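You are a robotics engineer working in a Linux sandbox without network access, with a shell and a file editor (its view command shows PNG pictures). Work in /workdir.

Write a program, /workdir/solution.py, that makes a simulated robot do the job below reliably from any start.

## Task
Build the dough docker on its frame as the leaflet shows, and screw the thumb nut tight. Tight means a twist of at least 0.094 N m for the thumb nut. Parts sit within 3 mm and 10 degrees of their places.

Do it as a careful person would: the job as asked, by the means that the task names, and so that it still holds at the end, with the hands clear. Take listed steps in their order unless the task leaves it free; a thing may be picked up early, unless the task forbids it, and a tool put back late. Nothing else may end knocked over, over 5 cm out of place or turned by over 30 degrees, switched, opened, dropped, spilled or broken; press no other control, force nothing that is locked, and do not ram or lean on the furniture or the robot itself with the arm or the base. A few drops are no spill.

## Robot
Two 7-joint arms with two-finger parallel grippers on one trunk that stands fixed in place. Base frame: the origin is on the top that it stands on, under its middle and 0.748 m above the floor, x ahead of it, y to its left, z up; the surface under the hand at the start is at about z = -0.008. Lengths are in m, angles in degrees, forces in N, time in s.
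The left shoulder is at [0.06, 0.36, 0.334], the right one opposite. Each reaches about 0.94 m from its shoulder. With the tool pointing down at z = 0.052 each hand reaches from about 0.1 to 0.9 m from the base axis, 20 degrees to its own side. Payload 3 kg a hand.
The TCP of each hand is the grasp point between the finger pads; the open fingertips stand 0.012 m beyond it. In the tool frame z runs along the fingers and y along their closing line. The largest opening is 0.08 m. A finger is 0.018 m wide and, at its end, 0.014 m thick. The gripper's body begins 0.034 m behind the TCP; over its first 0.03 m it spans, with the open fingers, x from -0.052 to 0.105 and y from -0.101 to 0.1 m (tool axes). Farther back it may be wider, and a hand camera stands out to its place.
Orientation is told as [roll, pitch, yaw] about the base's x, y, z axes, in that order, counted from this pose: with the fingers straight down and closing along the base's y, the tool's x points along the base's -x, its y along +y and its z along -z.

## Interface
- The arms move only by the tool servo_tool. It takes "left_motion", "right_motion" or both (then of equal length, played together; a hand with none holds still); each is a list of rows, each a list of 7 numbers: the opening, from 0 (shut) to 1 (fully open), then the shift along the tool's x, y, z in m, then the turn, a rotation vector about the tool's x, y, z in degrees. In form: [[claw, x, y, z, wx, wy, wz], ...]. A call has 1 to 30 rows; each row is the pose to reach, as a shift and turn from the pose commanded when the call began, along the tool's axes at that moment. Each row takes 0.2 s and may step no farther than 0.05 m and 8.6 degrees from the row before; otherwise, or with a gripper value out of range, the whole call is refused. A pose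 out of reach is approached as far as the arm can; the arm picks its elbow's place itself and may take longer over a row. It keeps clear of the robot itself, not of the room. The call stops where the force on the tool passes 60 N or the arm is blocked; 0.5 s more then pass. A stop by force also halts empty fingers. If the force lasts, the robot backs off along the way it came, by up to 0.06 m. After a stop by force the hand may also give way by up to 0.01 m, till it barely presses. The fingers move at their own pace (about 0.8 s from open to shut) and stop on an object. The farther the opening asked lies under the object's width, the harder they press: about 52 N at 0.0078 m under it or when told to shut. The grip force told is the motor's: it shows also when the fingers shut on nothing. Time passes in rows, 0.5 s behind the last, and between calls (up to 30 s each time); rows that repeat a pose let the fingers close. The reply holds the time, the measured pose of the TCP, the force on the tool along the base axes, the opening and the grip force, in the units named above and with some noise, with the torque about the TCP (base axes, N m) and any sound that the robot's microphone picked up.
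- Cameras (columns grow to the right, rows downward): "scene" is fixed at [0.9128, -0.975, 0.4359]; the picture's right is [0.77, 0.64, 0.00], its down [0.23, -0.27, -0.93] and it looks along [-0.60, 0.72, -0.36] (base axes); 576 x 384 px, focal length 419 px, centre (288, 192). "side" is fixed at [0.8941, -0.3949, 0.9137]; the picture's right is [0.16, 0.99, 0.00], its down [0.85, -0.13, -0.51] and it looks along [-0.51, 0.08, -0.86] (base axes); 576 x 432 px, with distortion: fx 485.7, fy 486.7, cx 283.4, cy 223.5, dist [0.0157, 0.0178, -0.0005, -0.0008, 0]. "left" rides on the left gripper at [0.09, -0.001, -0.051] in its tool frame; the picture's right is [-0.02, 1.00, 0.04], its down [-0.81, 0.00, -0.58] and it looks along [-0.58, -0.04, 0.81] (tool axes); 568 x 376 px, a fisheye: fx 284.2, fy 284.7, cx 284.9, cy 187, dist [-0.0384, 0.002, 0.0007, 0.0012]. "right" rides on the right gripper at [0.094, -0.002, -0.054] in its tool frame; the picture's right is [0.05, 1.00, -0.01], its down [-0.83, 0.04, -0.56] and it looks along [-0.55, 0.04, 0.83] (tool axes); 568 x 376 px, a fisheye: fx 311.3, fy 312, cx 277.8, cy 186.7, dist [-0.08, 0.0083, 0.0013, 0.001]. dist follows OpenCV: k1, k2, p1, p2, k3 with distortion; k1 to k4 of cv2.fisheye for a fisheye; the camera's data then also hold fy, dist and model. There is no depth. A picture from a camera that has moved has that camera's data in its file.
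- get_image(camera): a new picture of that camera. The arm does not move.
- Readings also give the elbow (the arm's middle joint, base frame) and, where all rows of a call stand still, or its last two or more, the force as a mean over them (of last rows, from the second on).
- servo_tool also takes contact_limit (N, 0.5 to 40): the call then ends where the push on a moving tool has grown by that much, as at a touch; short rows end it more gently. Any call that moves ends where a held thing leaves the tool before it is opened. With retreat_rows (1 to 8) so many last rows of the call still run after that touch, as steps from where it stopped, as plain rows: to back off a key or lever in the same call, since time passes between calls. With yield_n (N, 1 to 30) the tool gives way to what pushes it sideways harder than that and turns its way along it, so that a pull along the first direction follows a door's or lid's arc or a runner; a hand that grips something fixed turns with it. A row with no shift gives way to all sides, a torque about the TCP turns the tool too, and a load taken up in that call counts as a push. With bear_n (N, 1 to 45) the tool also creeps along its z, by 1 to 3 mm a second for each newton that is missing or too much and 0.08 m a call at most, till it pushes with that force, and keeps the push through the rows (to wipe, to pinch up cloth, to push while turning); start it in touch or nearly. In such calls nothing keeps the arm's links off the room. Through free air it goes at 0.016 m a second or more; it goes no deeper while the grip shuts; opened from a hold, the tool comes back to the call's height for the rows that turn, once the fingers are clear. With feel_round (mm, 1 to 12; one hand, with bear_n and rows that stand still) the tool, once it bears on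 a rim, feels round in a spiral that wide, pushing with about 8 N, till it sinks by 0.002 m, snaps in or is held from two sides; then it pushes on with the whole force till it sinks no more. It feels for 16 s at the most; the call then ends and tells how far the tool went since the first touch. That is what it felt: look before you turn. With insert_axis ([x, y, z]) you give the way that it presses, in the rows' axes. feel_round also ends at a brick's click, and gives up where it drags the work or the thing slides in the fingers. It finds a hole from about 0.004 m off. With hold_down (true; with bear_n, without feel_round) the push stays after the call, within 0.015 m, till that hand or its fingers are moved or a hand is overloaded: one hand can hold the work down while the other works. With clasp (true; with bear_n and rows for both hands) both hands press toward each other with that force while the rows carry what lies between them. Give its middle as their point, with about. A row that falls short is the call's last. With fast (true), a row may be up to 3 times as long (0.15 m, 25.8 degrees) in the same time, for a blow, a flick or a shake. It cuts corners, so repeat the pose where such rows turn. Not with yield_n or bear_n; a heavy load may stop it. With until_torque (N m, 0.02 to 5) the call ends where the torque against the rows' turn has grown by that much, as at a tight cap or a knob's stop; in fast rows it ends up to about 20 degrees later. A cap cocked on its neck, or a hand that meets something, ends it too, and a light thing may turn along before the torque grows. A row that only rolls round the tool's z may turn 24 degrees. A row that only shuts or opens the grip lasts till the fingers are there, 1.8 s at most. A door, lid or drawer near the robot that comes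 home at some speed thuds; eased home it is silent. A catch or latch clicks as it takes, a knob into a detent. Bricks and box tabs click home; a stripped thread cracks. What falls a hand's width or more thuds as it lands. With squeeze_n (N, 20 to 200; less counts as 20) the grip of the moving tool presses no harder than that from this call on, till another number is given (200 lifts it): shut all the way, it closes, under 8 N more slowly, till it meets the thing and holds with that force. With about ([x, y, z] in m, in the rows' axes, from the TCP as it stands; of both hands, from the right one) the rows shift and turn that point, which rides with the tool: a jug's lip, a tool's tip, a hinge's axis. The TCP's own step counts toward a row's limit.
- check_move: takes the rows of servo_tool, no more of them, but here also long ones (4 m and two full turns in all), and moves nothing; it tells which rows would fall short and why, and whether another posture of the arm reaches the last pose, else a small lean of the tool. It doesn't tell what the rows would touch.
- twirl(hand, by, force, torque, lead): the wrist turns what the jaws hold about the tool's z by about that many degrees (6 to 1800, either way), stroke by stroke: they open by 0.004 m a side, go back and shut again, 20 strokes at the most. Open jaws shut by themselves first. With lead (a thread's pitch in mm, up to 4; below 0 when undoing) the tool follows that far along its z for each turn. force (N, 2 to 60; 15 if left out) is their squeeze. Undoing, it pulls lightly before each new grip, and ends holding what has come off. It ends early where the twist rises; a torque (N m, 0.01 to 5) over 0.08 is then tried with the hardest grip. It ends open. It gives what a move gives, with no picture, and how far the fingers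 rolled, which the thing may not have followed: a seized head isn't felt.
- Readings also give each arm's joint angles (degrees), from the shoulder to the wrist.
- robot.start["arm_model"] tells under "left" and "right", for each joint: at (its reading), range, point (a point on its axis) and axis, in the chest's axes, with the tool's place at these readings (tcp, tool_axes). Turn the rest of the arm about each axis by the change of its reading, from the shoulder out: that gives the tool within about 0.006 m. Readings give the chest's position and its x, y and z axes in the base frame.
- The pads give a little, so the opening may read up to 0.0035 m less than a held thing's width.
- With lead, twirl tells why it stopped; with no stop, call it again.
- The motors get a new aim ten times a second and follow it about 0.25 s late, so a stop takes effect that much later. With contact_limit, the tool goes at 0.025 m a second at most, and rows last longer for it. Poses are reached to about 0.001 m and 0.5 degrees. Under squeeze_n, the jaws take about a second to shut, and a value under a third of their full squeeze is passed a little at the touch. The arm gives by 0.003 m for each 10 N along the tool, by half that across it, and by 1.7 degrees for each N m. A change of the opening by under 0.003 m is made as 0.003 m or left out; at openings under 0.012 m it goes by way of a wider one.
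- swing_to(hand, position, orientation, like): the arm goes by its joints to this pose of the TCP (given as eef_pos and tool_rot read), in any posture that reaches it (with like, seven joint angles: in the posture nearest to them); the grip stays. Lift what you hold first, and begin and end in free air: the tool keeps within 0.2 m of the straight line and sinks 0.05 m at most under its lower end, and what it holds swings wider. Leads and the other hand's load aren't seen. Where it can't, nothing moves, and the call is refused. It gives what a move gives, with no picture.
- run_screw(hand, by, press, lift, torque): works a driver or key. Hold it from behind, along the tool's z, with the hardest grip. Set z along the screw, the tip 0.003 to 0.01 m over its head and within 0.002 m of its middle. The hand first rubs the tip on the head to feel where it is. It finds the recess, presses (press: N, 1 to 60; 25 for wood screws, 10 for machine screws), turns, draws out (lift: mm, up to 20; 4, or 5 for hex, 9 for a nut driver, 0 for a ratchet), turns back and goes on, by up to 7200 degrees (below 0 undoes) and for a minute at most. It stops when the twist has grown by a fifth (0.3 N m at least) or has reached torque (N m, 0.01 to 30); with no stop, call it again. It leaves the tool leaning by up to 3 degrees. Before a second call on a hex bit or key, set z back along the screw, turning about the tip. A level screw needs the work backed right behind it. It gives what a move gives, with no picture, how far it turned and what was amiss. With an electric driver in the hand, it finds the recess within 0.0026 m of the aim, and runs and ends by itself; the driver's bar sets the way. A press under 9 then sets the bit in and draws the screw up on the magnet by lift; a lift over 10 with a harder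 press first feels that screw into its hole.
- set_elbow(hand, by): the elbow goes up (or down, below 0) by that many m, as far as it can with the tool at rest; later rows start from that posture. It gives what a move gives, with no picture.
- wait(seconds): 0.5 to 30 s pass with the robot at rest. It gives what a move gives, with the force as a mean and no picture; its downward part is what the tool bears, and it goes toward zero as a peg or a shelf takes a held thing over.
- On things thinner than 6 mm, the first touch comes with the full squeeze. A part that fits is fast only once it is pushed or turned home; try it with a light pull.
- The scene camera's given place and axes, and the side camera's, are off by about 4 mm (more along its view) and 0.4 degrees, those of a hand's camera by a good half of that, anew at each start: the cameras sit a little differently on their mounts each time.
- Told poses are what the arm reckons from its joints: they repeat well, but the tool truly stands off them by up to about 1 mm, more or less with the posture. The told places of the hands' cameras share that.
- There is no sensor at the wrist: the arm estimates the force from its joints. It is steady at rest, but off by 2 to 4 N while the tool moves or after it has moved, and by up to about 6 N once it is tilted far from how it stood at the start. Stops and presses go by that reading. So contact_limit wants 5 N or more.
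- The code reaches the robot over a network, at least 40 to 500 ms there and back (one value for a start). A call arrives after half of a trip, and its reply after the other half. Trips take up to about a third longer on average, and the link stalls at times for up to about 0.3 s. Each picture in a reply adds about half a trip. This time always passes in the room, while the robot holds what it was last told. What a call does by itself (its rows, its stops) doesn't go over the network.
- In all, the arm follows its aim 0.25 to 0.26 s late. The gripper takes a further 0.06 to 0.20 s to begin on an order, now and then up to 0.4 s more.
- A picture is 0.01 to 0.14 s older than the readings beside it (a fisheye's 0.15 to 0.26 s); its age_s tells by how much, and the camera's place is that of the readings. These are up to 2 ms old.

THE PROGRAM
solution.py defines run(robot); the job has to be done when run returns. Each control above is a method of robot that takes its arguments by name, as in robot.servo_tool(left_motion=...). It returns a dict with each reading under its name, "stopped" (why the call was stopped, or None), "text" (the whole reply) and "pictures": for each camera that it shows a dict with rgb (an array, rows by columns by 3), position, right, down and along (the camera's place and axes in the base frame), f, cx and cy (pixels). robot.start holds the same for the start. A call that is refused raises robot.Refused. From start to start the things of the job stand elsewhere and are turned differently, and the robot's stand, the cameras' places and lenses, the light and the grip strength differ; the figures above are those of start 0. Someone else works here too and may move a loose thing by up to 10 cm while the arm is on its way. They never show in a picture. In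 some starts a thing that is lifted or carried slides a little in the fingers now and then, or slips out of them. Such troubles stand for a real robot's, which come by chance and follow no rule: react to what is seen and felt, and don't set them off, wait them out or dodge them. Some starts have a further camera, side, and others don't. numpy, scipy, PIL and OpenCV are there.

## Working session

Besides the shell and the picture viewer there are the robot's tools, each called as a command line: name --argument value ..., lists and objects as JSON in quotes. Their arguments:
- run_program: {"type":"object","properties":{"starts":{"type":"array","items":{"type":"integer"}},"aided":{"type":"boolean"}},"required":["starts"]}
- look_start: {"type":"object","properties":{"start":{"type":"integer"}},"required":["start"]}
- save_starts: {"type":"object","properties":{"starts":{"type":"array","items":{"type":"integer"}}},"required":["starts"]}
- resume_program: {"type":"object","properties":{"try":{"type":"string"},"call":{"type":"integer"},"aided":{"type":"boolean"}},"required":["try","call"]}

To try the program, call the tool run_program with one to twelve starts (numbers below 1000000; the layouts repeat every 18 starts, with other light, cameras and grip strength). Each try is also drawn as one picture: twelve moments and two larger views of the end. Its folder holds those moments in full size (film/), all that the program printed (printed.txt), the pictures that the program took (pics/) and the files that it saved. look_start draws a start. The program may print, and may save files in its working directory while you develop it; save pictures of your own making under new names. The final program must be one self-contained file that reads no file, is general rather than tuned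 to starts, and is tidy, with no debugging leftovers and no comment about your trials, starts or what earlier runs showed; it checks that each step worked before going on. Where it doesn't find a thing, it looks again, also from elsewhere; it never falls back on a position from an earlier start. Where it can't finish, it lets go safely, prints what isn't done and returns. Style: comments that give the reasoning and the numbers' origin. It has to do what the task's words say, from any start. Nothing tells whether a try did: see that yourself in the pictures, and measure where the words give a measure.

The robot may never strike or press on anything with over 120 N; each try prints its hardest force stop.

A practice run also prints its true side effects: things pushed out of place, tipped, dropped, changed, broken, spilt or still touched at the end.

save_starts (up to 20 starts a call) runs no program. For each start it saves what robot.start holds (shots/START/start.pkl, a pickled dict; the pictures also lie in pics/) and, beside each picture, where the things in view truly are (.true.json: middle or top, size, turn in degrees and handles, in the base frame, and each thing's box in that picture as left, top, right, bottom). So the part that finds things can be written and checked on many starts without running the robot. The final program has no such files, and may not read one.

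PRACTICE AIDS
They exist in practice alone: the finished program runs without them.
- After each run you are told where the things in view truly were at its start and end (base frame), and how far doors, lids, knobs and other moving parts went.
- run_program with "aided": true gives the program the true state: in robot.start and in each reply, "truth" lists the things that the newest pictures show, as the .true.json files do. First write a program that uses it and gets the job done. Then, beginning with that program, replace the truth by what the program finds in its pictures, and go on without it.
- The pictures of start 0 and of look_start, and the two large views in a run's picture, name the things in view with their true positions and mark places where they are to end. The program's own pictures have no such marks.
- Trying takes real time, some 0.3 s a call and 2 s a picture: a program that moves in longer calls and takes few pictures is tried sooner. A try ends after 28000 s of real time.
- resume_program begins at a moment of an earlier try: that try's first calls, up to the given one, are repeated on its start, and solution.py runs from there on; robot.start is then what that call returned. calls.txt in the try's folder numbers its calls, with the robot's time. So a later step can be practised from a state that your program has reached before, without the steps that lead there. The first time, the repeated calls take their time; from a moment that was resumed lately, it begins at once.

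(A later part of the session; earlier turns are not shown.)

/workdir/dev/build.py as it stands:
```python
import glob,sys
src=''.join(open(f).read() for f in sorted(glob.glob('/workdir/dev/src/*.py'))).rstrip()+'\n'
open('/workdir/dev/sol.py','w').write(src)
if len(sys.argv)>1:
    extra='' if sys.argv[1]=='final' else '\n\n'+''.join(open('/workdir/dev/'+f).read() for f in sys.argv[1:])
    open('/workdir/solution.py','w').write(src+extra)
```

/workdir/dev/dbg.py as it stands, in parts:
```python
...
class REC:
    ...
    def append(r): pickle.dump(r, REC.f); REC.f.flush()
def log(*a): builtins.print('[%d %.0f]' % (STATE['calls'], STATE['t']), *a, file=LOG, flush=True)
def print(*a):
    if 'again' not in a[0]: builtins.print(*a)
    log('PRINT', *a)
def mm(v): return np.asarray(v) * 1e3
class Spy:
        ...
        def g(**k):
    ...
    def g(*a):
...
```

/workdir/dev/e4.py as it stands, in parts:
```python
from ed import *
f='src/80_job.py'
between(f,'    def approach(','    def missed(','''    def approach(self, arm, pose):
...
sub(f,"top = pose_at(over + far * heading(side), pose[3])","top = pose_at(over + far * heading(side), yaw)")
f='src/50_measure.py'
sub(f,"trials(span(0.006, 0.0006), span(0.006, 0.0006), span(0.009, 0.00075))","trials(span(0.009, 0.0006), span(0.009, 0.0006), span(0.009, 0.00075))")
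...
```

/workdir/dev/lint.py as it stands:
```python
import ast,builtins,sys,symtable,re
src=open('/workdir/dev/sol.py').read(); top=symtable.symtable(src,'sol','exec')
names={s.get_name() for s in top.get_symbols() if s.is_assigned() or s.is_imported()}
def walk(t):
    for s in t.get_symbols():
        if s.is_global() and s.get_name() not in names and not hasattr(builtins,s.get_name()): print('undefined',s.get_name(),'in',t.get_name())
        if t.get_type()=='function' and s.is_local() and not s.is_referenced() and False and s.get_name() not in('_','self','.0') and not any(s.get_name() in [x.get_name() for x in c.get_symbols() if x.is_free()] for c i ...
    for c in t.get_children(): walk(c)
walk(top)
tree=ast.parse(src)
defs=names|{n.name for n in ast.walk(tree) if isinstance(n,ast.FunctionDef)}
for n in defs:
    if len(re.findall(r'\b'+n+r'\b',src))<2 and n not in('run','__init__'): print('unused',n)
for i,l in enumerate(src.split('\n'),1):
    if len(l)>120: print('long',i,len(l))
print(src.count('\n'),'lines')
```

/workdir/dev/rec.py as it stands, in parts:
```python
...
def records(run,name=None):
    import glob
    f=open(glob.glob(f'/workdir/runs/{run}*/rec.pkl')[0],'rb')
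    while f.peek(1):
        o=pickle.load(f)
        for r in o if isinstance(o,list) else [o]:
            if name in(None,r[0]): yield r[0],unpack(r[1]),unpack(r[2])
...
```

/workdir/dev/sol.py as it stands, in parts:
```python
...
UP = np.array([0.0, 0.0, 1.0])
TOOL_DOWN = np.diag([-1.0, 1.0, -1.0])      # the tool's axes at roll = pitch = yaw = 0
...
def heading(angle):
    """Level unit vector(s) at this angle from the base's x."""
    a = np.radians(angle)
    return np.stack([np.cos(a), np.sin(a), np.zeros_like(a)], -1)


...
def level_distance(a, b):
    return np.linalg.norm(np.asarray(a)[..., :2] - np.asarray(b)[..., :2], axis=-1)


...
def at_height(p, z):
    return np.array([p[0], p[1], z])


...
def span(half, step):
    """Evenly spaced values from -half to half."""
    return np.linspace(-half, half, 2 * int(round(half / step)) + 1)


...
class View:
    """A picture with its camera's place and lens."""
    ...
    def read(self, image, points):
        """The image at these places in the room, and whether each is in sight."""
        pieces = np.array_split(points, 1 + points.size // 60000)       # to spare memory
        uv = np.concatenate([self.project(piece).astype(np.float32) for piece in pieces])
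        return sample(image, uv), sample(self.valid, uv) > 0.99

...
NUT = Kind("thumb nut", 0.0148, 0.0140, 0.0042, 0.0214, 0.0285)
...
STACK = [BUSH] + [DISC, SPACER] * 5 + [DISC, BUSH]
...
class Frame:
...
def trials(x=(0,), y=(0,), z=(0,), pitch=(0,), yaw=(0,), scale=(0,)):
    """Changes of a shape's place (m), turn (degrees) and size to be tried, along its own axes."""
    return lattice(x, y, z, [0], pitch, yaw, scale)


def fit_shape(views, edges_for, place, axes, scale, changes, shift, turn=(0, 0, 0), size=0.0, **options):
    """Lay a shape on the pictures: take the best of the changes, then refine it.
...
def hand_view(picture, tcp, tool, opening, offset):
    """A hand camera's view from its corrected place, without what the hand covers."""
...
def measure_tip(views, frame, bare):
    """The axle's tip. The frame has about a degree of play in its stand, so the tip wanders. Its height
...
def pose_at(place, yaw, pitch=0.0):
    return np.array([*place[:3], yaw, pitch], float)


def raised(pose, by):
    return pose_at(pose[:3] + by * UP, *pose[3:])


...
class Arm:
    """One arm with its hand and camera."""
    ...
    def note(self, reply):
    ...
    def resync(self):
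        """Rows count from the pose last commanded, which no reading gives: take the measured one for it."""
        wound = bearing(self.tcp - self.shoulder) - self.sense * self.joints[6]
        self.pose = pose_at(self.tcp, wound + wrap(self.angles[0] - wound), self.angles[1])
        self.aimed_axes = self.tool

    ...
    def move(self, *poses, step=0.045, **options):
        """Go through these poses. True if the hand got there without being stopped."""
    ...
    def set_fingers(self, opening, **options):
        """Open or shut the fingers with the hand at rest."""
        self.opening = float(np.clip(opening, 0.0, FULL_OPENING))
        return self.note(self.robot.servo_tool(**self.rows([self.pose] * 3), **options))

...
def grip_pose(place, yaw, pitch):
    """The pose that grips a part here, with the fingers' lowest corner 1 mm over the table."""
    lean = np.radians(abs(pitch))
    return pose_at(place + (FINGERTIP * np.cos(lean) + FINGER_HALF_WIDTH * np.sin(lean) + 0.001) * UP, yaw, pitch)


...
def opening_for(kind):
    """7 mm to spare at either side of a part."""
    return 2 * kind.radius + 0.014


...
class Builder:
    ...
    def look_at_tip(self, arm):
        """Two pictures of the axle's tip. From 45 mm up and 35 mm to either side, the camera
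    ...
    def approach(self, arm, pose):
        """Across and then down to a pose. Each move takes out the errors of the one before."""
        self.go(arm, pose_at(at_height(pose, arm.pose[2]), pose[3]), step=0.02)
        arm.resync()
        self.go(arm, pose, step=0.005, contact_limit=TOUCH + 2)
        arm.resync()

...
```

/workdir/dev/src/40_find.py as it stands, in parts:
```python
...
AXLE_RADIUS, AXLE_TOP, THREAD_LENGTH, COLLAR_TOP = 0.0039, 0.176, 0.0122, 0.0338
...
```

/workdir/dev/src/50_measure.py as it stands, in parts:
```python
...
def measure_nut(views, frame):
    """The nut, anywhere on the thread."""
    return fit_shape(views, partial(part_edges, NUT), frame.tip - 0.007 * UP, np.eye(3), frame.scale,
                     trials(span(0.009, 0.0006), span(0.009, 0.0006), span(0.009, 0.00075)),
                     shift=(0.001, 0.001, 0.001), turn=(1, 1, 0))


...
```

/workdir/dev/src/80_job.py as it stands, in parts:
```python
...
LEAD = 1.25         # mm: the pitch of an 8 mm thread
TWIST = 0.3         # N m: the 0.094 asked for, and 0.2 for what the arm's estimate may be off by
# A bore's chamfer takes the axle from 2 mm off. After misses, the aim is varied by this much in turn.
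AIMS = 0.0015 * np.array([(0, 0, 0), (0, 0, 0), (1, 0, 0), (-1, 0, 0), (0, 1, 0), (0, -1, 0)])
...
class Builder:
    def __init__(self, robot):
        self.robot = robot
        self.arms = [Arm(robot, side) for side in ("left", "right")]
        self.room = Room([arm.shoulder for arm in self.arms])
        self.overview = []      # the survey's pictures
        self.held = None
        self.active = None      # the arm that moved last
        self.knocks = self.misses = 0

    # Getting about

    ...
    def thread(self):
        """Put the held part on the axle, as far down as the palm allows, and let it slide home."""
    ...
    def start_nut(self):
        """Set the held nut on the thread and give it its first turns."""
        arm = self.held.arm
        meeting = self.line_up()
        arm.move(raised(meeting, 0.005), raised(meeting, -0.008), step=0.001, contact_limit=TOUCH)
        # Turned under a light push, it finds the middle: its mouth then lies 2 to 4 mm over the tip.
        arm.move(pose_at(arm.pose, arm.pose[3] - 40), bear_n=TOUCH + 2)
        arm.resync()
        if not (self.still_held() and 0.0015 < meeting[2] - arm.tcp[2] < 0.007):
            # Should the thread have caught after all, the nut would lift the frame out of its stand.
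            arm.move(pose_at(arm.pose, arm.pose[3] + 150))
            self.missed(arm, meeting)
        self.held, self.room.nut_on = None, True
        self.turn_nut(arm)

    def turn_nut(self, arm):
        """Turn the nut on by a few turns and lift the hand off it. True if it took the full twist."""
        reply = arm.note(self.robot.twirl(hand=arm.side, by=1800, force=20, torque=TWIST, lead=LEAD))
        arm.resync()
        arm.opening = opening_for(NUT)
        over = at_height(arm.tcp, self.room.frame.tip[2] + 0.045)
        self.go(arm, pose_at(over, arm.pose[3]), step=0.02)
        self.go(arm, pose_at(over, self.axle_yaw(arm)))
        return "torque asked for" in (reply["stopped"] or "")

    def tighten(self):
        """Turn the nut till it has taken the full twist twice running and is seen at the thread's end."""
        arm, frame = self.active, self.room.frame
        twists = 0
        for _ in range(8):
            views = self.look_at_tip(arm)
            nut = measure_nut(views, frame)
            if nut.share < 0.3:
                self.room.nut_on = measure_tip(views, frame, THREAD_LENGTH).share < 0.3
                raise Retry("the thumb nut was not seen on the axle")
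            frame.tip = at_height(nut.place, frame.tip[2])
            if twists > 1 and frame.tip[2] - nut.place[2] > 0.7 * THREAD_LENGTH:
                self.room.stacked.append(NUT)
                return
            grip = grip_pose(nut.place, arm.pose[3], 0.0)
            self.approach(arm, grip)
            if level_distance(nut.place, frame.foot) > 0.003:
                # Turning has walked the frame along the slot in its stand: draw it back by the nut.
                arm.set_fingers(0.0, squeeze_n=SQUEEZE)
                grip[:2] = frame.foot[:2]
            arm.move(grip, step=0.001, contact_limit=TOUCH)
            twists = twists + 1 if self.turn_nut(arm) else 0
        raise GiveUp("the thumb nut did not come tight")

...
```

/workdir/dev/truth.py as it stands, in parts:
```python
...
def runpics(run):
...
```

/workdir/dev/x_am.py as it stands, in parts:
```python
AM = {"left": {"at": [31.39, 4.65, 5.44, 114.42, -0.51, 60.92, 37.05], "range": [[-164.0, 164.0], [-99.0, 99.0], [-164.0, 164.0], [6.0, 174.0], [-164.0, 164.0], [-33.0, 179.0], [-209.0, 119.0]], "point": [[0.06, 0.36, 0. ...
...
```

resume_program --try "039_start434" --call 628 --aided true

```text
start 434: the program crashed; ended at 1083 s after 0 calls; force stops 0; side effects: the hand isn't clear of pricker nut; picture: runs/041_start434/film.png
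truly, at the start (base frame, m): end bush middle [0.329, -0.065, 0.001], turned -99.0 degrees; spiked disc middle [0.273, -0.19, 0.002], turned -95.0 degrees; spacer middle [0.455, -0.154, 0.002], turned 7.0 degrees; spiked disc middle [0.441, 0.189, 0.002], turned -125.0 degrees; spacer middle [0.494, -0.43, 0.002], turned -27.0 degrees; spiked disc middle [0.118, -0.063, 0.002], turned -19.0 degrees; spacer middle [0.333, -0.487, 0.002], turned -8.0 degrees; spiked disc middle [0.451, -0.035, 0.002], turned -46.0 degrees; spacer middle [0.259, -0.269, 0.002], turned 104.0 degrees; spiked disc middle [0.533, -0.264, 0.002], turned -22.0 degrees; spacer middle [0.336, -0.436, 0.002], turned 48.0 degrees; spiked disc middle [0.265, -0.445, 0.002], turned 90.0 degrees; end bush middle [0.564, -0.155, 0.001], turned -12.0 degrees; thumb nut middle [0.517, 0.078, 0.007], turned 137.0 degrees; docker frame middle [0.399, -0.259, 0.088], turned -86.0 degrees; leaflet middle [0.715, -0.21, 0.124], turned -81.0 degrees
truly, at the end (base frame, m): spiked disc middle [0.391, -0.165, 0.042], turned -54.0 degrees; spiked disc middle [0.39, -0.165, 0.122], turned -53.0 degrees; spiked disc middle [0.39, -0.165, 0.142], turned -143.0 degrees; spiked disc middle [0.391, -0.165, 0.062], turned -54.0 degrees; spiked disc middle [0.391, -0.165, 0.082], turned 36.0 degrees; spiked disc middle [0.39, -0.165, 0.102], turned 127.0 degrees; end bush middle [0.389, -0.165, 0.151], turned 46.0 degrees; thumb nut middle [0.389, -0.165, 0.168], turned -76.0 degrees; docker frame middle [0.399, -0.258, 0.088], turned -85.0 degrees; leaflet middle [0.715, -0.21, 0.124], turned -81.0 degrees

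  File "<frozen runpy>", line 88, in _run_code
          ~~~~~~~~~~~~~~^^^^^^^^^^^^^^^
  File "<frozen runpy>", line 294, in run_path
  File "<frozen runpy>", line 98, in _run_module_code
  File "<frozen runpy>", line 88, in _run_code
  File "solution.py", line 1908, in <module>
    AM = {"left": {"at": [31.39, 4.65, 5.44, 114.42, -0.51, 60.92, 37.05], "range": [[-164.0, 164.0], [-99.0, 99.0], [-164.0, 164.0], [6.0, 174.0], [-164.0, 164.0], [-33.0, 179.0], [-209.0, 119.0]], "point": [[0.06, 0.36, 0.0], [0.06, 0.36, 0.0], [0.0819, 0.3466, 0.315], [0.1477, 0.2973, 0.3083], [0.448, 0.0715, 0.194], [0.448, 0.0715, 0.194], [0.5183, 0.0185, 0.087]], "axis": [[0.0, 0.0, -1.0], [0.5208, 0.8537, 0.0], [-0.0692, 0.0422, -0.9967], [0.5991, 0.8006, -0.0077], [-0.6977, 0.5267, 0.4857], [0.6026, 0.7981, 0.0001], [-0.0003, 0.0001, 1.0]], "slides": [false, false, false, false, false, false, false], "tcp": [0.5183, 0.0185, -0.013], "tool_axes": [[-1.0, 0.0, -0.0003], [0.0, 1.0, -0.0001], [0.0003, -0.0001, -1.0]]}, "right": {"at": [-0.23, -35.56, -2.69, 140.35, -1.61, 75.15, -1.98], "range": [[-164.0, 164.0], [-99.0, 99.0], [-164.0, 164.0], [6.0, 174.0], [-164.0, 164.0], [-33.0, 179.0], [-209.0, 119.0]], "point": [[0.06, -0.36, 0.0], [0.06, -0.36, 0.0], [-0.1238, -0.3593, 0.2571], [-0.0567, -0.3634, 0.305], [0.3353, -0.3794, 0.2865], [0.3353, -0.3794, 0.2865], [0.4233, -0.3825, 0.1796]], "axis": [[0.0, 0.0, 1.0], [0.004, 1.0, 0.0], [-0.5815, 0.0023, 0.8135], [0.0421, 0.9987, 0.0272], [0.9662, -0.0338, -0.2557], [0.035, 0.9994, 0.0001], [0.0006, 0.0001, -1.0]], "slides": [false, false, false, false, false, false, false], "tcp": [0.4233, -0.3825, 0.0796], "tool_axes": [[-1.0, 0.0004, -0.0006], [0.0004, 1.0, 0.0001], [0.0006, 0.0001, -1.0]]}}
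                                                                                                                                                                                                                                                                                                                                                                                                                                                                                                                                                                                      ^^^^^
NameError: name 'false' is not defined. Did you mean: 'False'?
```

```bash
cd /workdir/dev; sed -i 's/false/False/g' x_am.py; python3 build.py dbg.py x_am.py x_roll.py
```

```text
(no output)
```

resume_program --try "039_start434" --call 628 --aided true

```text
start 434: the program ran to its end; ended at 1531 s after 142 calls; force stops 0; side effects: the hand isn't clear of pricker nut; picture: runs/042_start434/film.png
truly, at the start (base frame, m): end bush middle [0.329, -0.065, 0.001], turned -99.0 degrees; spiked disc middle [0.273, -0.19, 0.002], turned -95.0 degrees; spacer middle [0.455, -0.154, 0.002], turned 7.0 degrees; spiked disc middle [0.441, 0.189, 0.002], turned -125.0 degrees; spacer middle [0.494, -0.43, 0.002], turned -27.0 degrees; spiked disc middle [0.118, -0.063, 0.002], turned -19.0 degrees; spacer middle [0.333, -0.487, 0.002], turned -8.0 degrees; spiked disc middle [0.451, -0.035, 0.002], turned -46.0 degrees; spacer middle [0.259, -0.269, 0.002], turned 104.0 degrees; spiked disc middle [0.533, -0.264, 0.002], turned -22.0 degrees; spacer middle [0.336, -0.436, 0.002], turned 48.0 degrees; spiked disc middle [0.265, -0.445, 0.002], turned 90.0 degrees; end bush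 middle [0.564, -0.155, 0.001], turned -12.0 degrees; thumb nut middle [0.517, 0.078, 0.007], turned 137.0 degrees; docker frame middle [0.399, -0.259, 0.088], turned -86.0 degrees; leaflet middle [0.715, -0.21, 0.124], turned -81.0 degrees
truly, at the end (base frame, m): spiked disc middle [0.392, -0.169, 0.042], turned -53.0 degrees; spiked disc middle [0.391, -0.169, 0.122], turned -53.0 degrees; spiked disc middle [0.391, -0.169, 0.142], turned -142.0 degrees; spiked disc middle [0.392, -0.169, 0.062], turned -53.0 degrees; spiked disc middle [0.391, -0.169, 0.082], turned 37.0 degrees; spiked disc middle [0.391, -0.169, 0.102], turned 128.0 degrees; end bush middle [0.39, -0.169, 0.151], turned 46.0 degrees; thumb nut middle [0.39, -0.169, 0.168], turned -78.0 degrees; docker frame middle [0.399, -0.263, 0.088], turned -85.0 degrees; leaflet middle [0.715, -0.21, 0.124], turned -81.0 degrees
60 0 rolled 2.0 moved [0. 0. 0.] hand [ 0.1 -0.3  0.1] turned 1.0 o the torque asked for
60 -30 rolled 2.0 moved [2. 1. 0.] hand [0.9 0.1 0.7] turned -1.0 o the torque asked for
60 -60 rolled 2.0 moved [2. 0. 0.] hand [-0.8 -0.5 -0.1] turned -1.0 o the torque asked for
60 -90 rolled 8.0 moved [ 3. -1.  0.] hand [-3.5 -1.5 -0.2] turned 0.0 o the torque asked for
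60 -120 rolled 1.0 moved [-1. -1.  0.] hand [-0.6  0.4 -0.1] turned 1.0 o the torque asked for
60 -150 rolled 2.0 moved [-1. -1.  0.] hand [-0.3  1.   0.3] turned -1.0 o the torque asked for
40 0 rolled 8.0 moved [-2.  0.  0.] hand [0.2 0.2 0.4] turned 1.0 o the torque asked for
40 -30 rolled 2.0 moved [1. 1. 0.] hand [0.5 0.1 0.2] turned 1.0 o the torque asked for
40 -60 rolled 8.0 moved [3. 0. 0.] hand [-0.3 -0.5  0.1] turned -1.0 o the torque asked for
40 -90 rolled 9.0 moved [3. 0. 0.] hand [ 0.   0.5 -0.3] turned -2.0 o the torque asked for
40 -120 rolled 2.0 moved [5. 2. 0.] hand [-6.   0.9 -0.5] turned 0.0 o the torque asked for
40 -150 rolled 8.0 moved [6. 1. 0.] hand [-4.7 -1.2 -0.3] turned -1.0 o the torque asked for
20 0 rolled 112.0 moved [  9. -23.   0.] hand [-8.2  0.4 -3.4] turned -3.0 e grip shut on nothing
20 -30 rolled 54.0 moved [0. 0. 0.] hand [-8.7 24.8 -0.7] turned 0.0 o the torque asked for
20 -60 rolled 97.0 moved [  5. -23.   0.] hand [ 0.6  0.2 -4.2] turned 0.0 e grip shut on nothing
20 -90 rolled 63.0 moved [ -1. -24.   0.] hand [-4.8 21.9 -3.7] turned 0.0 e grip shut on nothing
20 -120 rolled 86.0 moved [ -1. -23.   0.] hand [ 1.9 25.5 -4.3] turned 1.0 e grip shut on nothing
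20 -150 rolled 18.0 moved [-6. -5.  0.] hand [ 1.7 23.9 -0.4] turned 2.0 o the torque asked for
```

```bash
cd /workdir/dev; cat > x_roll2.py <<'E'
def _run(robot):
    robot.start.setdefault('arm_model', AM)
    side = min(('left', 'right'), key=lambda s: robot.start[s + '_eef_pos'][2])
    robot.start['pictures'] = robot.get_image(camera=side)['pictures']
    arm = Arm(robot, side); arm.opening = .046; home = arm.pose.copy(); rng = np.random.default_rng(0)
    def nut():
        robot.get_image(camera=side); return [t for t in STATE['truth'] if t['name'] == 'thumb nut'][0]
    def one(dyaw, **k):
        arm.opening = .046
        arm.move(pose_at(at_height(arm.tcp, home[2] + .05), arm.pose[3]), step=.02); arm.move(pose_at(raised(home, .05), home[3] + dyaw)); arm.resync()
        t = nut(); p = grip_pose(at_height(t['centre'], t['foot_top_z'][0]), 0, 0)[:3] + [*rng.normal(0, .0007, 2), 0]
        arm.move(pose_at(p + .05 * UP, arm.pose[3]), pose_at(p, arm.pose[3]), step=.01); arm.resync()
        if level_distance(p, home) > .004:
            arm.set_fingers(0, squeeze_n=30); p[:2] = home[:2]; arm.move(pose_at(p, arm.pose[3]), step=.002); arm.set_fingers(.046); t = nut()
        r = arm.note(robot.twirl(hand=side, **k)); arm.resync(); u = nut()
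        builtins.print(*k.values(), '| moved', mm(np.subtract(u['centre'], t['centre'])), 'hand', mm(arm.tcp - p), 'yaw', u['yaw'], 'tilt', u['tilt'], r['text'].split('fingers rolled:')[1].replace('\n', ' ').replace('the twist at the wrist rose to', ''), 'HEARD' * ('heard' in r['text']))
    for force in (60, 40):
        for dyaw in (0, -45, -90):
            one(-150, by=-250, force=60, torque=1.5, lead=-1.25)
            one(dyaw, by=600, force=force, torque=.3, lead=1.25)
    for tq in (.6, 1, 1.5, 2.5, 5): one(0, by=60, force=60, torque=tq, lead=1.25)
E
python3 build.py dbg.py x_am.py x_roll2.py
```

```text
(no output)
```

resume_program --try "039_start434" --call 628 --aided true

```text
start 434: the program ran to its end; ended at 1511 s after 133 calls; force stops 0; side effects: the hand isn't clear of pricker nut; picture: runs/043_start434/film.png
truly, at the start (base frame, m): end bush middle [0.329, -0.065, 0.001], turned -99.0 degrees; spiked disc middle [0.273, -0.19, 0.002], turned -95.0 degrees; spacer middle [0.455, -0.154, 0.002], turned 7.0 degrees; spiked disc middle [0.441, 0.189, 0.002], turned -125.0 degrees; spacer middle [0.494, -0.43, 0.002], turned -27.0 degrees; spiked disc middle [0.118, -0.063, 0.002], turned -19.0 degrees; spacer middle [0.333, -0.487, 0.002], turned -8.0 degrees; spiked disc middle [0.451, -0.035, 0.002], turned -46.0 degrees; spacer middle [0.259, -0.269, 0.002], turned 104.0 degrees; spiked disc middle [0.533, -0.264, 0.002], turned -22.0 degrees; spacer middle [0.336, -0.436, 0.002], turned 48.0 degrees; spiked disc middle [0.265, -0.445, 0.002], turned 90.0 degrees; end bush middle [0.564, -0.155, 0.001], turned -12.0 degrees; thumb nut middle [0.517, 0.078, 0.007], turned 137.0 degrees; docker frame middle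 [0.399, -0.259, 0.088], turned -86.0 degrees; leaflet middle [0.715, -0.21, 0.124], turned -81.0 degrees
truly, at the end (base frame, m): spiked disc middle [0.393, -0.166, 0.042], turned -54.0 degrees; spiked disc middle [0.394, -0.166, 0.122], turned -53.0 degrees; spiked disc middle [0.394, -0.166, 0.142], turned -146.0 degrees; spacer middle [0.394, -0.166, 0.132], turned 10.0 degrees; spiked disc middle [0.393, -0.166, 0.062], turned -54.0 degrees; spiked disc middle [0.393, -0.166, 0.082], turned 36.0 degrees; spiked disc middle [0.394, -0.166, 0.102], turned 127.0 degrees; end bush middle [0.394, -0.166, 0.151], turned 43.0 degrees; thumb nut middle [0.394, -0.166, 0.168], turned -80.0 degrees; docker frame middle [0.4, -0.259, 0.088], turned -86.0 degrees; leaflet middle [0.715, -0.21, 0.124], turned -81.0 degrees
-250 60 1.5 -1.25 | moved [5. 1. 1.] hand [4.5 2.6 1.1] yaw 174.0 tilt 1  -250.0 strokes: 2 
600 60 0.3 1.25 | moved [ 7. -5. -1.] hand [ 2.  -2.8 -0.5] yaw -77.0 tilt 1  251.0 strokes: 4 stopped:  the torque asked for 
-250 60 1.5 -1.25 | moved [-1.  1.  1.] hand [1.9 0.3 1.3] yaw 172.0 tilt 1  -250.0 strokes: 2 
600 60 0.3 1.25 | moved [ 2.  1. -1.] hand [ 1.2  0.5 -1.3] yaw -79.0 tilt 0  262.0 strokes: 4 stopped:  the torque asked for 
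-250 60 1.5 -1.25 | moved [ 2. -1.  1.] hand [ 1.1 -0.4  0.8] yaw 170.0 tilt 0  -250.0 strokes: 2 
600 60 0.3 1.25 | moved [ 0. -1. -1.] hand [-0.2  0.3  0. ] yaw -79.0 tilt 1  238.0 strokes: 4 stopped:  the torque asked for 
-250 60 1.5 -1.25 | moved [-3. -1.  1.] hand [-1.  -0.5  1.7] yaw 170.0 tilt 1  -250.0 strokes: 2 
600 40 0.3 1.25 | moved [ 0. -3. -1.] hand [ 1.7 -1.2 -0.6] yaw -78.0 tilt 1  251.0 strokes: 4 stopped:  the torque asked for 
-250 60 1.5 -1.25 | moved [5. 1. 1.] hand [3.4 4.1 1.2] yaw 171.0 tilt 1  -250.0 strokes: 2 
600 40 0.3 1.25 | moved [ 2.  2. -1.] hand [ 1.3  0.6 -1.2] yaw -79.0 tilt 0  262.0 strokes: 4 stopped:  the torque asked for 
-250 60 1.5 -1.25 | moved [0. 0. 1.] hand [ 1.5 -1.   0.5] yaw 171.0 tilt 0  -250.0 strokes: 2 
600 40 0.3 1.25 | moved [ 1. -2. -1.] hand [ 0.4 -1.5 -0.1] yaw -79.0 tilt 0  238.0 strokes: 4 stopped:  the torque asked for 
60 60 0.6 1.25 | moved [-4. -1.  0.] hand [-0.1  0.   0.3] yaw -78.0 tilt 1  8.0 strokes: 2 stopped:  the torque asked for 
60 60 1 1.25 | moved [  1. -11.   0.] hand [10.7  2.4  0. ] yaw -79.0 tilt 1  60.0 strokes: 1 
60 60 1.5 1.25 | moved [7. 0. 0.] hand [ 2.6 -1.4 -0.2] yaw -80.0 tilt 1  60.0 strokes: 1 
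60 60 2.5 1.25 | moved [5. 1. 0.] hand [2.4 0.2 0.5] yaw -80.0 tilt 1  60.0 strokes: 1 
60 60 5 1.25 | moved [ 4. -1.  0.] hand [ 4.2 -0.7 -0.2] yaw -80.0 tilt 1  60.0 strokes: 1
```

```bash
cd /workdir/dev; grep -n twirl ../runs/034_start307/calls.txt; sed -i 's/for force in (60, 40):/for force in (40,):/' x_roll2.py; python3 build.py dbg.py x_am.py x_roll2.py
```

```text
508:508 861.6 s twirl
519:519 943.4 s twirl
530:530 987.0 s twirl
541:541 1014.1 s twirl
```

resume_program --try "034_start307" --call 540 --aided true

```text
start 307: the program ran to its end; ended at 1260 s after 84 calls; force stops 0; side effects: the hand isn't clear of pricker nut; picture: runs/044_start307/film.png
truly, at the start (base frame, m): end bush middle [0.175, 0.117, 0.002], turned -107.0 degrees; spiked disc middle [0.725, 0.427, 0.003], turned -64.0 degrees; spacer middle [0.313, 0.014, 0.003], turned -180.0 degrees; spiked disc middle [0.519, 0.343, 0.003], turned 88.0 degrees; spacer middle [0.103, 0.168, 0.003], turned 31.0 degrees; spiked disc middle [0.531, 0.244, 0.003], turned -141.0 degrees; spacer middle [0.246, -0.014, 0.003], turned 170.0 degrees; spiked disc middle [0.661, 0.165, 0.003], turned 172.0 degrees; spacer middle [0.293, 0.332, 0.003], turned -70.0 degrees; spiked disc middle [0.466, 0.457, 0.003], turned -84.0 degrees; spacer middle [0.248, 0.248, 0.003], turned -169.0 degrees; spiked disc middle [0.316, 0.253, 0.003], turned -135.0 degrees; end bush middle [0.446, 0.07, 0.002], turned -150.0 degrees; thumb nut middle [0.579, 0.321, 0.008], turned -76.0 degrees; leaflet middle [0.525, -0.121, 0.13], turned -150.0 degrees; docker frame middle [0.337, 0.117, 0.091], turned -141.0 degrees
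truly, at the end (base frame, m): end bush middle [0.411, 0.174, 0.156], turned -107.0 degrees; spiked disc middle [0.411, 0.174, 0.147], turned -82.0 degrees; spacer middle [0.41, 0.175, 0.075], turned -29.0 degrees; spiked disc middle [0.41, 0.174, 0.085], turned 69.0 degrees; spacer middle [0.411, 0.174, 0.137], turned 30.0 degrees; spiked disc middle [0.41, 0.175, 0.065], turned -141.0 degrees; spacer middle [0.411, 0.174, 0.116], turned 170.0 degrees; spiked disc middle [0.41, 0.174, 0.106], turned 160.0 degrees; spacer middle [0.41, 0.174, 0.096], turned -67.0 degrees; spiked disc middle [0.411, 0.174, 0.126], turned -82.0 degrees; spacer middle [0.41, 0.175, 0.055], turned -127.0 degrees; spiked disc middle [0.41, 0.175, 0.044], turned -140.0 degrees; end bush middle [0.41, 0.175, 0.035], turned -31.0 degrees; thumb nut middle [0.411, 0.173, 0.173], turned 60.0 degrees; docker frame middle [0.335, 0.115, 0.091], turned -142.0 degrees; leaflet middle [0.525, -0.121, 0.13], turned -150.0 degrees
-250 60 1.5 -1.25 | moved [0. 0. 1.] hand [-0.5  0.4  0.9] yaw -45.0 tilt 0  -250.0 strokes: 2 
600 40 0.3 1.25 | moved [ 1. -1. -1.] hand [ 0.1  0.2 -0.9] yaw 65.0 tilt 0  263.0 strokes: 4 stopped:  the torque asked for 
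-250 60 1.5 -1.25 | moved [-1.  0.  1.] hand [-1.1  0.   0.9] yaw -45.0 tilt 0  -250.0 strokes: 2 
600 40 0.3 1.25 | moved [ 0.  1. -1.] hand [-0.2  0.3 -0.3] yaw 62.0 tilt 0  256.0 strokes: 4 stopped:  the torque asked for 
-250 60 1.5 -1.25 | moved [ 0. -1.  1.] hand [0.9 0.7 0.9] yaw -47.0 tilt 0  -250.0 strokes: 2 
600 40 0.3 1.25 | moved [ 1. -3. -1.] hand [-0.4  0.7 -0.8] yaw 63.0 tilt 1  268.0 strokes: 4 stopped:  the torque asked for 
60 60 0.6 1.25 | moved [ 1. -2.  0.] hand [-0.2 -1.3 -0.3] yaw 64.0 tilt 1  2.0 strokes: 2 stopped:  the torque asked for 
60 60 1 1.25 | moved [ 3. -4.  0.] hand [ 2.  -2.8  1. ] yaw 60.0 tilt 1  60.0 strokes: 1 
60 60 1.5 1.25 | moved [-5. -1.  0.] hand [5.4 4.3 0.5] yaw 62.0 tilt 1  60.0 strokes: 1 
60 60 2.5 1.25 | moved [-1.  1.  0.] hand [4.1 1.  0.7] yaw 61.0 tilt 1  60.0 strokes: 1 
60 60 5 1.25 | moved [ 2. -4.  0.] hand [ 4.  -1.   0.7] yaw 60.0 tilt 1  60.0 strokes: 1
```

```bash
cd /workdir/dev; cat ed.py; grep -n "THREAD_LENGTH =" -B12 -A6 src/*.py | cut -c1-190; grep -n "class Frame" -A14 src/*.py; python3 - <<'E'
import re
def sub(f,a,b):
    s=open(f).read(); assert s.count(a)==1,(a,s.count(a)); open(f,'w').write(s.replace(a,b))
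f='src/80_job.py'
sub(f,'''# A bore's chamfer''','''NUT_SQUEEZE = 60    # N: the hardest; pads that slipped on a tight nut would roll it out, and the frame with it
# A bore's chamfer''')
sub(f,'''        self.knocks = self.misses = 0
''','''        self.knocks = self.misses = 0
        self.twists = 0         # how often the nut has taken the full twist since it last turned
''')
sub(f,'''        """Turn the nut on by a few turns and lift the hand off it. True if it took the full twist."""
        reply = arm.note(self.robot.twirl(hand=arm.side, by=1800, force=20, torque=TWIST, lead=LEAD))
''','''        """Turn the nut on by a few turns, or till it takes the full twist, and lift the hand off it."""
        reply = arm.note(self.robot.twirl(hand=arm.side, by=1800, force=NUT_SQUEEZE, torque=TWIST, lead=LEAD))
        if reply["fingers rolled"] > 45:    # more than pads settling on the next of its ten flats
            self.twists = 0
        self.twists += "torque asked for" in (reply["stopped"] or "")
''')
sub(f,'''        return "torque asked for" in (reply["stopped"] or "")
''','')
sub(f,'''        twists = 0
        for _ in range(8):''','''        for _ in range(8):''')
sub(f,'if twists > 1 and','if self.twists > 1 and')
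sub(f,'''            twists = twists + 1 if self.turn_nut(arm) else 0
''','''            self.turn_nut(arm)
''')
f='src/50_measure.py'
sub(f,'''    """The nut, anywhere on the thread."""
    return fit_shape(views, partial(part_edges, NUT), frame.tip - 0.007 * UP, np.eye(3), frame.scale,
                     trials(span(0.009, 0.0006), span(0.009, 0.0006), span(0.009, 0.00075)),
                     shift=(0.001, 0.001, 0.001), turn=(1, 1, 0))
''','''    """The nut, anywhere on the thread. Turning it may walk the frame along the slot in its stand,
    so unless it shows clearly where the tip was, it is sought over the whole slot."""
    def near(tip):
        return fit_shape(views, partial(part_edges, NUT), at_height(tip, frame.tip[2] - 0.007), np.eye(3),
                         frame.scale, trials(span(0.009, 0.0006), span(0.009, 0.0006), span(0.009, 0.00075)),
                         shift=(0.001, 0.001, 0.001), turn=(1, 1, 0))

    fits = [near(frame.tip)]
    if fits[0].share < 0.45:
        fits += [near(frame.foot + slid * heading(frame.yaw)) for slid in (0.0, 0.014, 0.028, 0.042)]
    return max(fits, key=lambda fit: fit.share)
''')
E
python3 build.py final; python3 lint.py
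cat > t_431b.py <<'E'
from rec import *; from truth import runpics; import time
def vs(run,ns):
    ps={p['name']:p for p in runpics(run)}; out=[]
    for n in ns:
        p=ps['%03d_right'%n]; v=View(p); q=View(ps['000_right']); tool=v.axes.T@q.axes@TOOL_DOWN; tcp=v.position-tool@[.092,0,-.052]
        out.append(hand_view(p,tcp,tool,.044,np.zeros(3)))
    return out
for run,foot,yaw,k,z,pairs in(('039_start431',[.3886,-.1627,-.005],-39,1.02,.175,[(625,627),(638,640)]),('039_start434',[.392,-.165,-.003],-86,.97,.17,[(679,681),(690,692),(695,697)])):
    fr=Frame(np.array(foot),yaw,k,at_height(foot,z))
    for pr in pairs:
        v=vs(run,pr); t=time.time(); f=measure_nut(v,fr); print(run,pr,f.place*1e3,round(f.share,2),round(time.time()-t,1))
# shares with the nut on, and with no nut on (last tip views, before the nut and before the top bush)
for s in range(301,311):
    rs=list(records('034_start%d'%s)); on=[r[2].share for r in rs if r[0]=='measure_nut']
    tips=[r for r in rs if r[0] in('measure_tip','measure_stacked') and len(r[1][0])==2][-2:]
    off=[measure_nut(r[1][0],[a for a in r[1] if isinstance(a,Frame)][0]).share for r in tips]
    print(s,np.round(on,2).tolist(),np.round(off,2).tolist(), [ (r[0],round(r[2].share,2)) for r in tips])
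E
python3 t_431b.py
```

```text
def sub(f,a,b):
    f='/workdir/dev/'+f; s=open(f).read(); assert s.count(a)==1,(f,s.count(a),a); open(f,'w').write(s.replace(a,b))

def between(f,a,b,new):
    s=open(f).read(); i=s.index(a); j=s.index(b,i) if b else len(s); open(f,'w').write(s[:i]+new+s[j:])
src/40_find.py:62:class Frame:
src/40_find.py-63-    foot: np.ndarray            # on the table, under the axle
src/40_find.py-64-    yaw: float                  # from the axle toward the handle
src/40_find.py-65-    scale: float = 1.0
src/40_find.py-66-    tip: np.ndarray = None      # the top of the axle, once seen from near by
src/40_find.py-67-    heights: list = field(default_factory=list)     # of that tip, at each close look
src/40_find.py-68-
src/40_find.py-69-
src/40_find.py-70-def ramp(value, zero, one):
src/40_find.py-71-    return np.clip((value - zero) / (one - zero), 0.0, 1.0).astype(np.float32)
src/40_find.py-72-
src/40_find.py-73-
src/40_find.py-74-def colour_maps(view, table_z):
src/40_find.py-75-    """For each pixel, how much it looks like each material (0 to 255).
src/40_find.py-76-
1784 lines
039_start431 (625, 627) [ 392.  -164.4  162.6] 0.59 1.3
039_start431 (638, 640) [ 414.9 -175.5  162.1] 0.56 6.2
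039_start434 (679, 681) [ 388.9 -164.1  158.6] 0.7 1.2
039_start434 (690, 692) [ 389.1 -193.4  158.6] 0.53 5.7
039_start434 (695, 697) [ 389.2 -193.4  158.6] 0.55 5.7
301 [0.57, 0.59, 0.64, 0.65] [0.19, 0.18] [('measure_stacked', 0.53), ('measure_tip', 0.82)]
302 [0.66, 0.71, 0.62] [0.16, 0.23] [('measure_stacked', 0.65), ('measure_tip', 0.9)]
303 [0.6, 0.59, 0.53] [0.18, 0.22] [('measure_stacked', 0.46), ('measure_tip', 0.82)]
304 [0.56, 0.55, 0.63, 0.58] [0.27, 0.23] [('measure_stacked', 0.59), ('measure_tip', 0.86)]
305 [0.55, 0.59, 0.62, 0.65] [0.19, 0.17] [('measure_stacked', 0.56), ('measure_tip', 0.88)]
306 [0.61, 0.66, 0.6] [0.22, 0.23] [('measure_stacked', 0.57), ('measure_tip', 0.89)]
307 [0.54, 0.67, 0.64, 0.68] [0.21, 0.24] [('measure_stacked', 0.65), ('measure_tip', 0.84)]
308 [0.64, 0.72, 0.67] [0.2, 0.23] [('measure_stacked', 0.58), ('measure_tip', 0.91)]
309 [0.66, 0.73, 0.69, 0.71] [0.26, 0.2] [('measure_stacked', 0.69), ('measure_tip', 0.86)]
310 [0.57, 0.48, 0.48, 0.44] [0.22, 0.2] [('measure_stacked', 0.48), ('measure_tip', 0.83)]
```

```bash
cd /workdir/dev; grep -h "\] nut \[" ../runs/0{2[5-9],3}*/log.txt | grep -o "share [0-9.]*" | sort | uniq -c | head -12 | tr '\n' ' '; echo; grep -n "THREAD_LENGTH" src/40_find.py; python3 - <<'E'
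from ed import sub
sub('src/80_job.py','''            if nut.share < 0.3:
                self.room.nut_on = measure_tip(views, frame, THREAD_LENGTH).share < 0.3
''','''            if nut.share < 0.35:
                # Over the brass bush, a bare tip shows very clearly.
                self.room.nut_on = measure_tip(views, frame, THREAD_LENGTH).share < 0.5
''')
E
for f in ../runs/03[34]*/log.txt; do awk '/ADD 13/{p=1} p' $f | grep "\] tip \[" | grep -o "share [0-9.]*"; done | sort | uniq -c | head -5; cat x_short.py x_nutback.py
```

```text
      1 share 0.44       2 share 0.48       1 share 0.51       2 share 0.53       3 share 0.54       3 share 0.55       3 share 0.56       4 share 0.57       2 share 0.58       5 share 0.59      12 share 0.60       5 share 0.61 
27:AXLE_RADIUS, AXLE_TOP, THREAD_LENGTH, COLLAR_TOP = 0.0039, 0.176, 0.0122, 0.0338
      1 share 0.60
      1 share 0.70
      2 share 0.71
      1 share 0.72
      3 share 0.73
STACK[1:] = []
STACK[:] = []
_sn = Builder.start_nut
TODO = [(4.5, 0), (0, 3), (-2.5, 0), (0, -2), (0, 0), (0, 0)]
def _n(s):
    if not TODO: return _sn(s)
    arm = s.held.arm; o = TODO.pop(0); arm.trim = np.array([*o, 0]) / 1e3
    try: meeting = s.line_up()
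    finally: arm.trim = np.zeros(3)
    arm.move(shifted(meeting, -0.005 * AHEAD), shifted(meeting, 0.008 * AHEAD), step=0.001, contact_limit=TOUCH); d1 = mm((arm.tcp - meeting[:3]) @ arm.tool)
    arm.move(pose_at(arm.pose, arm.pose[3] - 40), bear_n=TOUCH + 2); arm.resync(); d2 = mm(meeting[2] - arm.tcp[2]); f2 = arm.force[2]
    arm.move(pose_at(arm.pose, arm.pose[3] + 150)); d3 = mm(meeting[2] - arm.tcp[2]); f3 = arm.force[2]; low = arm.pose
    arm.move(pose_at(low[:3] + .008 * UP, low[3]), step=.001); v = arm.look(); t = near_truth(v, 'docker frame', arm.tcp)
    up = t['foot_top_z'][1] - s.room.frame.tip[2] if t else 0
    log('NUTTRY', o, d1, '%.1f (%.0f N) %.1f (%.0f N) frame up %.1f' % (d2, f2, d3, f3, mm(up)), t and t['tilt'])
    if up > .003:
        arm.move(low, step=.001, contact_limit=TOUCH); s.held, s.room.nut_on = None, True; s.turn_nut(arm)
    else: s.go(arm, pose_at(low[:3] + .04 * UP, low[3]), step=.005)
Builder.start_nut = _n
```

```bash
cd /workdir/dev; cat > x_drag.py <<'E'
STACK[1:] = []
_tn = Builder.turn_nut; DRAG = [1]
def _t(s, arm):
    _tn(s, arm)
    if DRAG and s.twists:
        DRAG.pop(); fr = s.room.frame; nut = measure_nut(s.look_at_tip(arm), fr); g = grip_pose(nut.place, arm.pose[3], 0.0); s.approach(arm, g)
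        arm.set_fingers(0, squeeze_n=30); g[:3] += .028 * heading(fr.yaw); arm.move(g, step=.002); arm.set_fingers(opening_for(NUT)); arm.move(raised(g, .045), step=.02); log('DRAGGED')
Builder.turn_nut = _t
E
python3 build.py dbg.py x_drag.py
```

```text
(no output)
```

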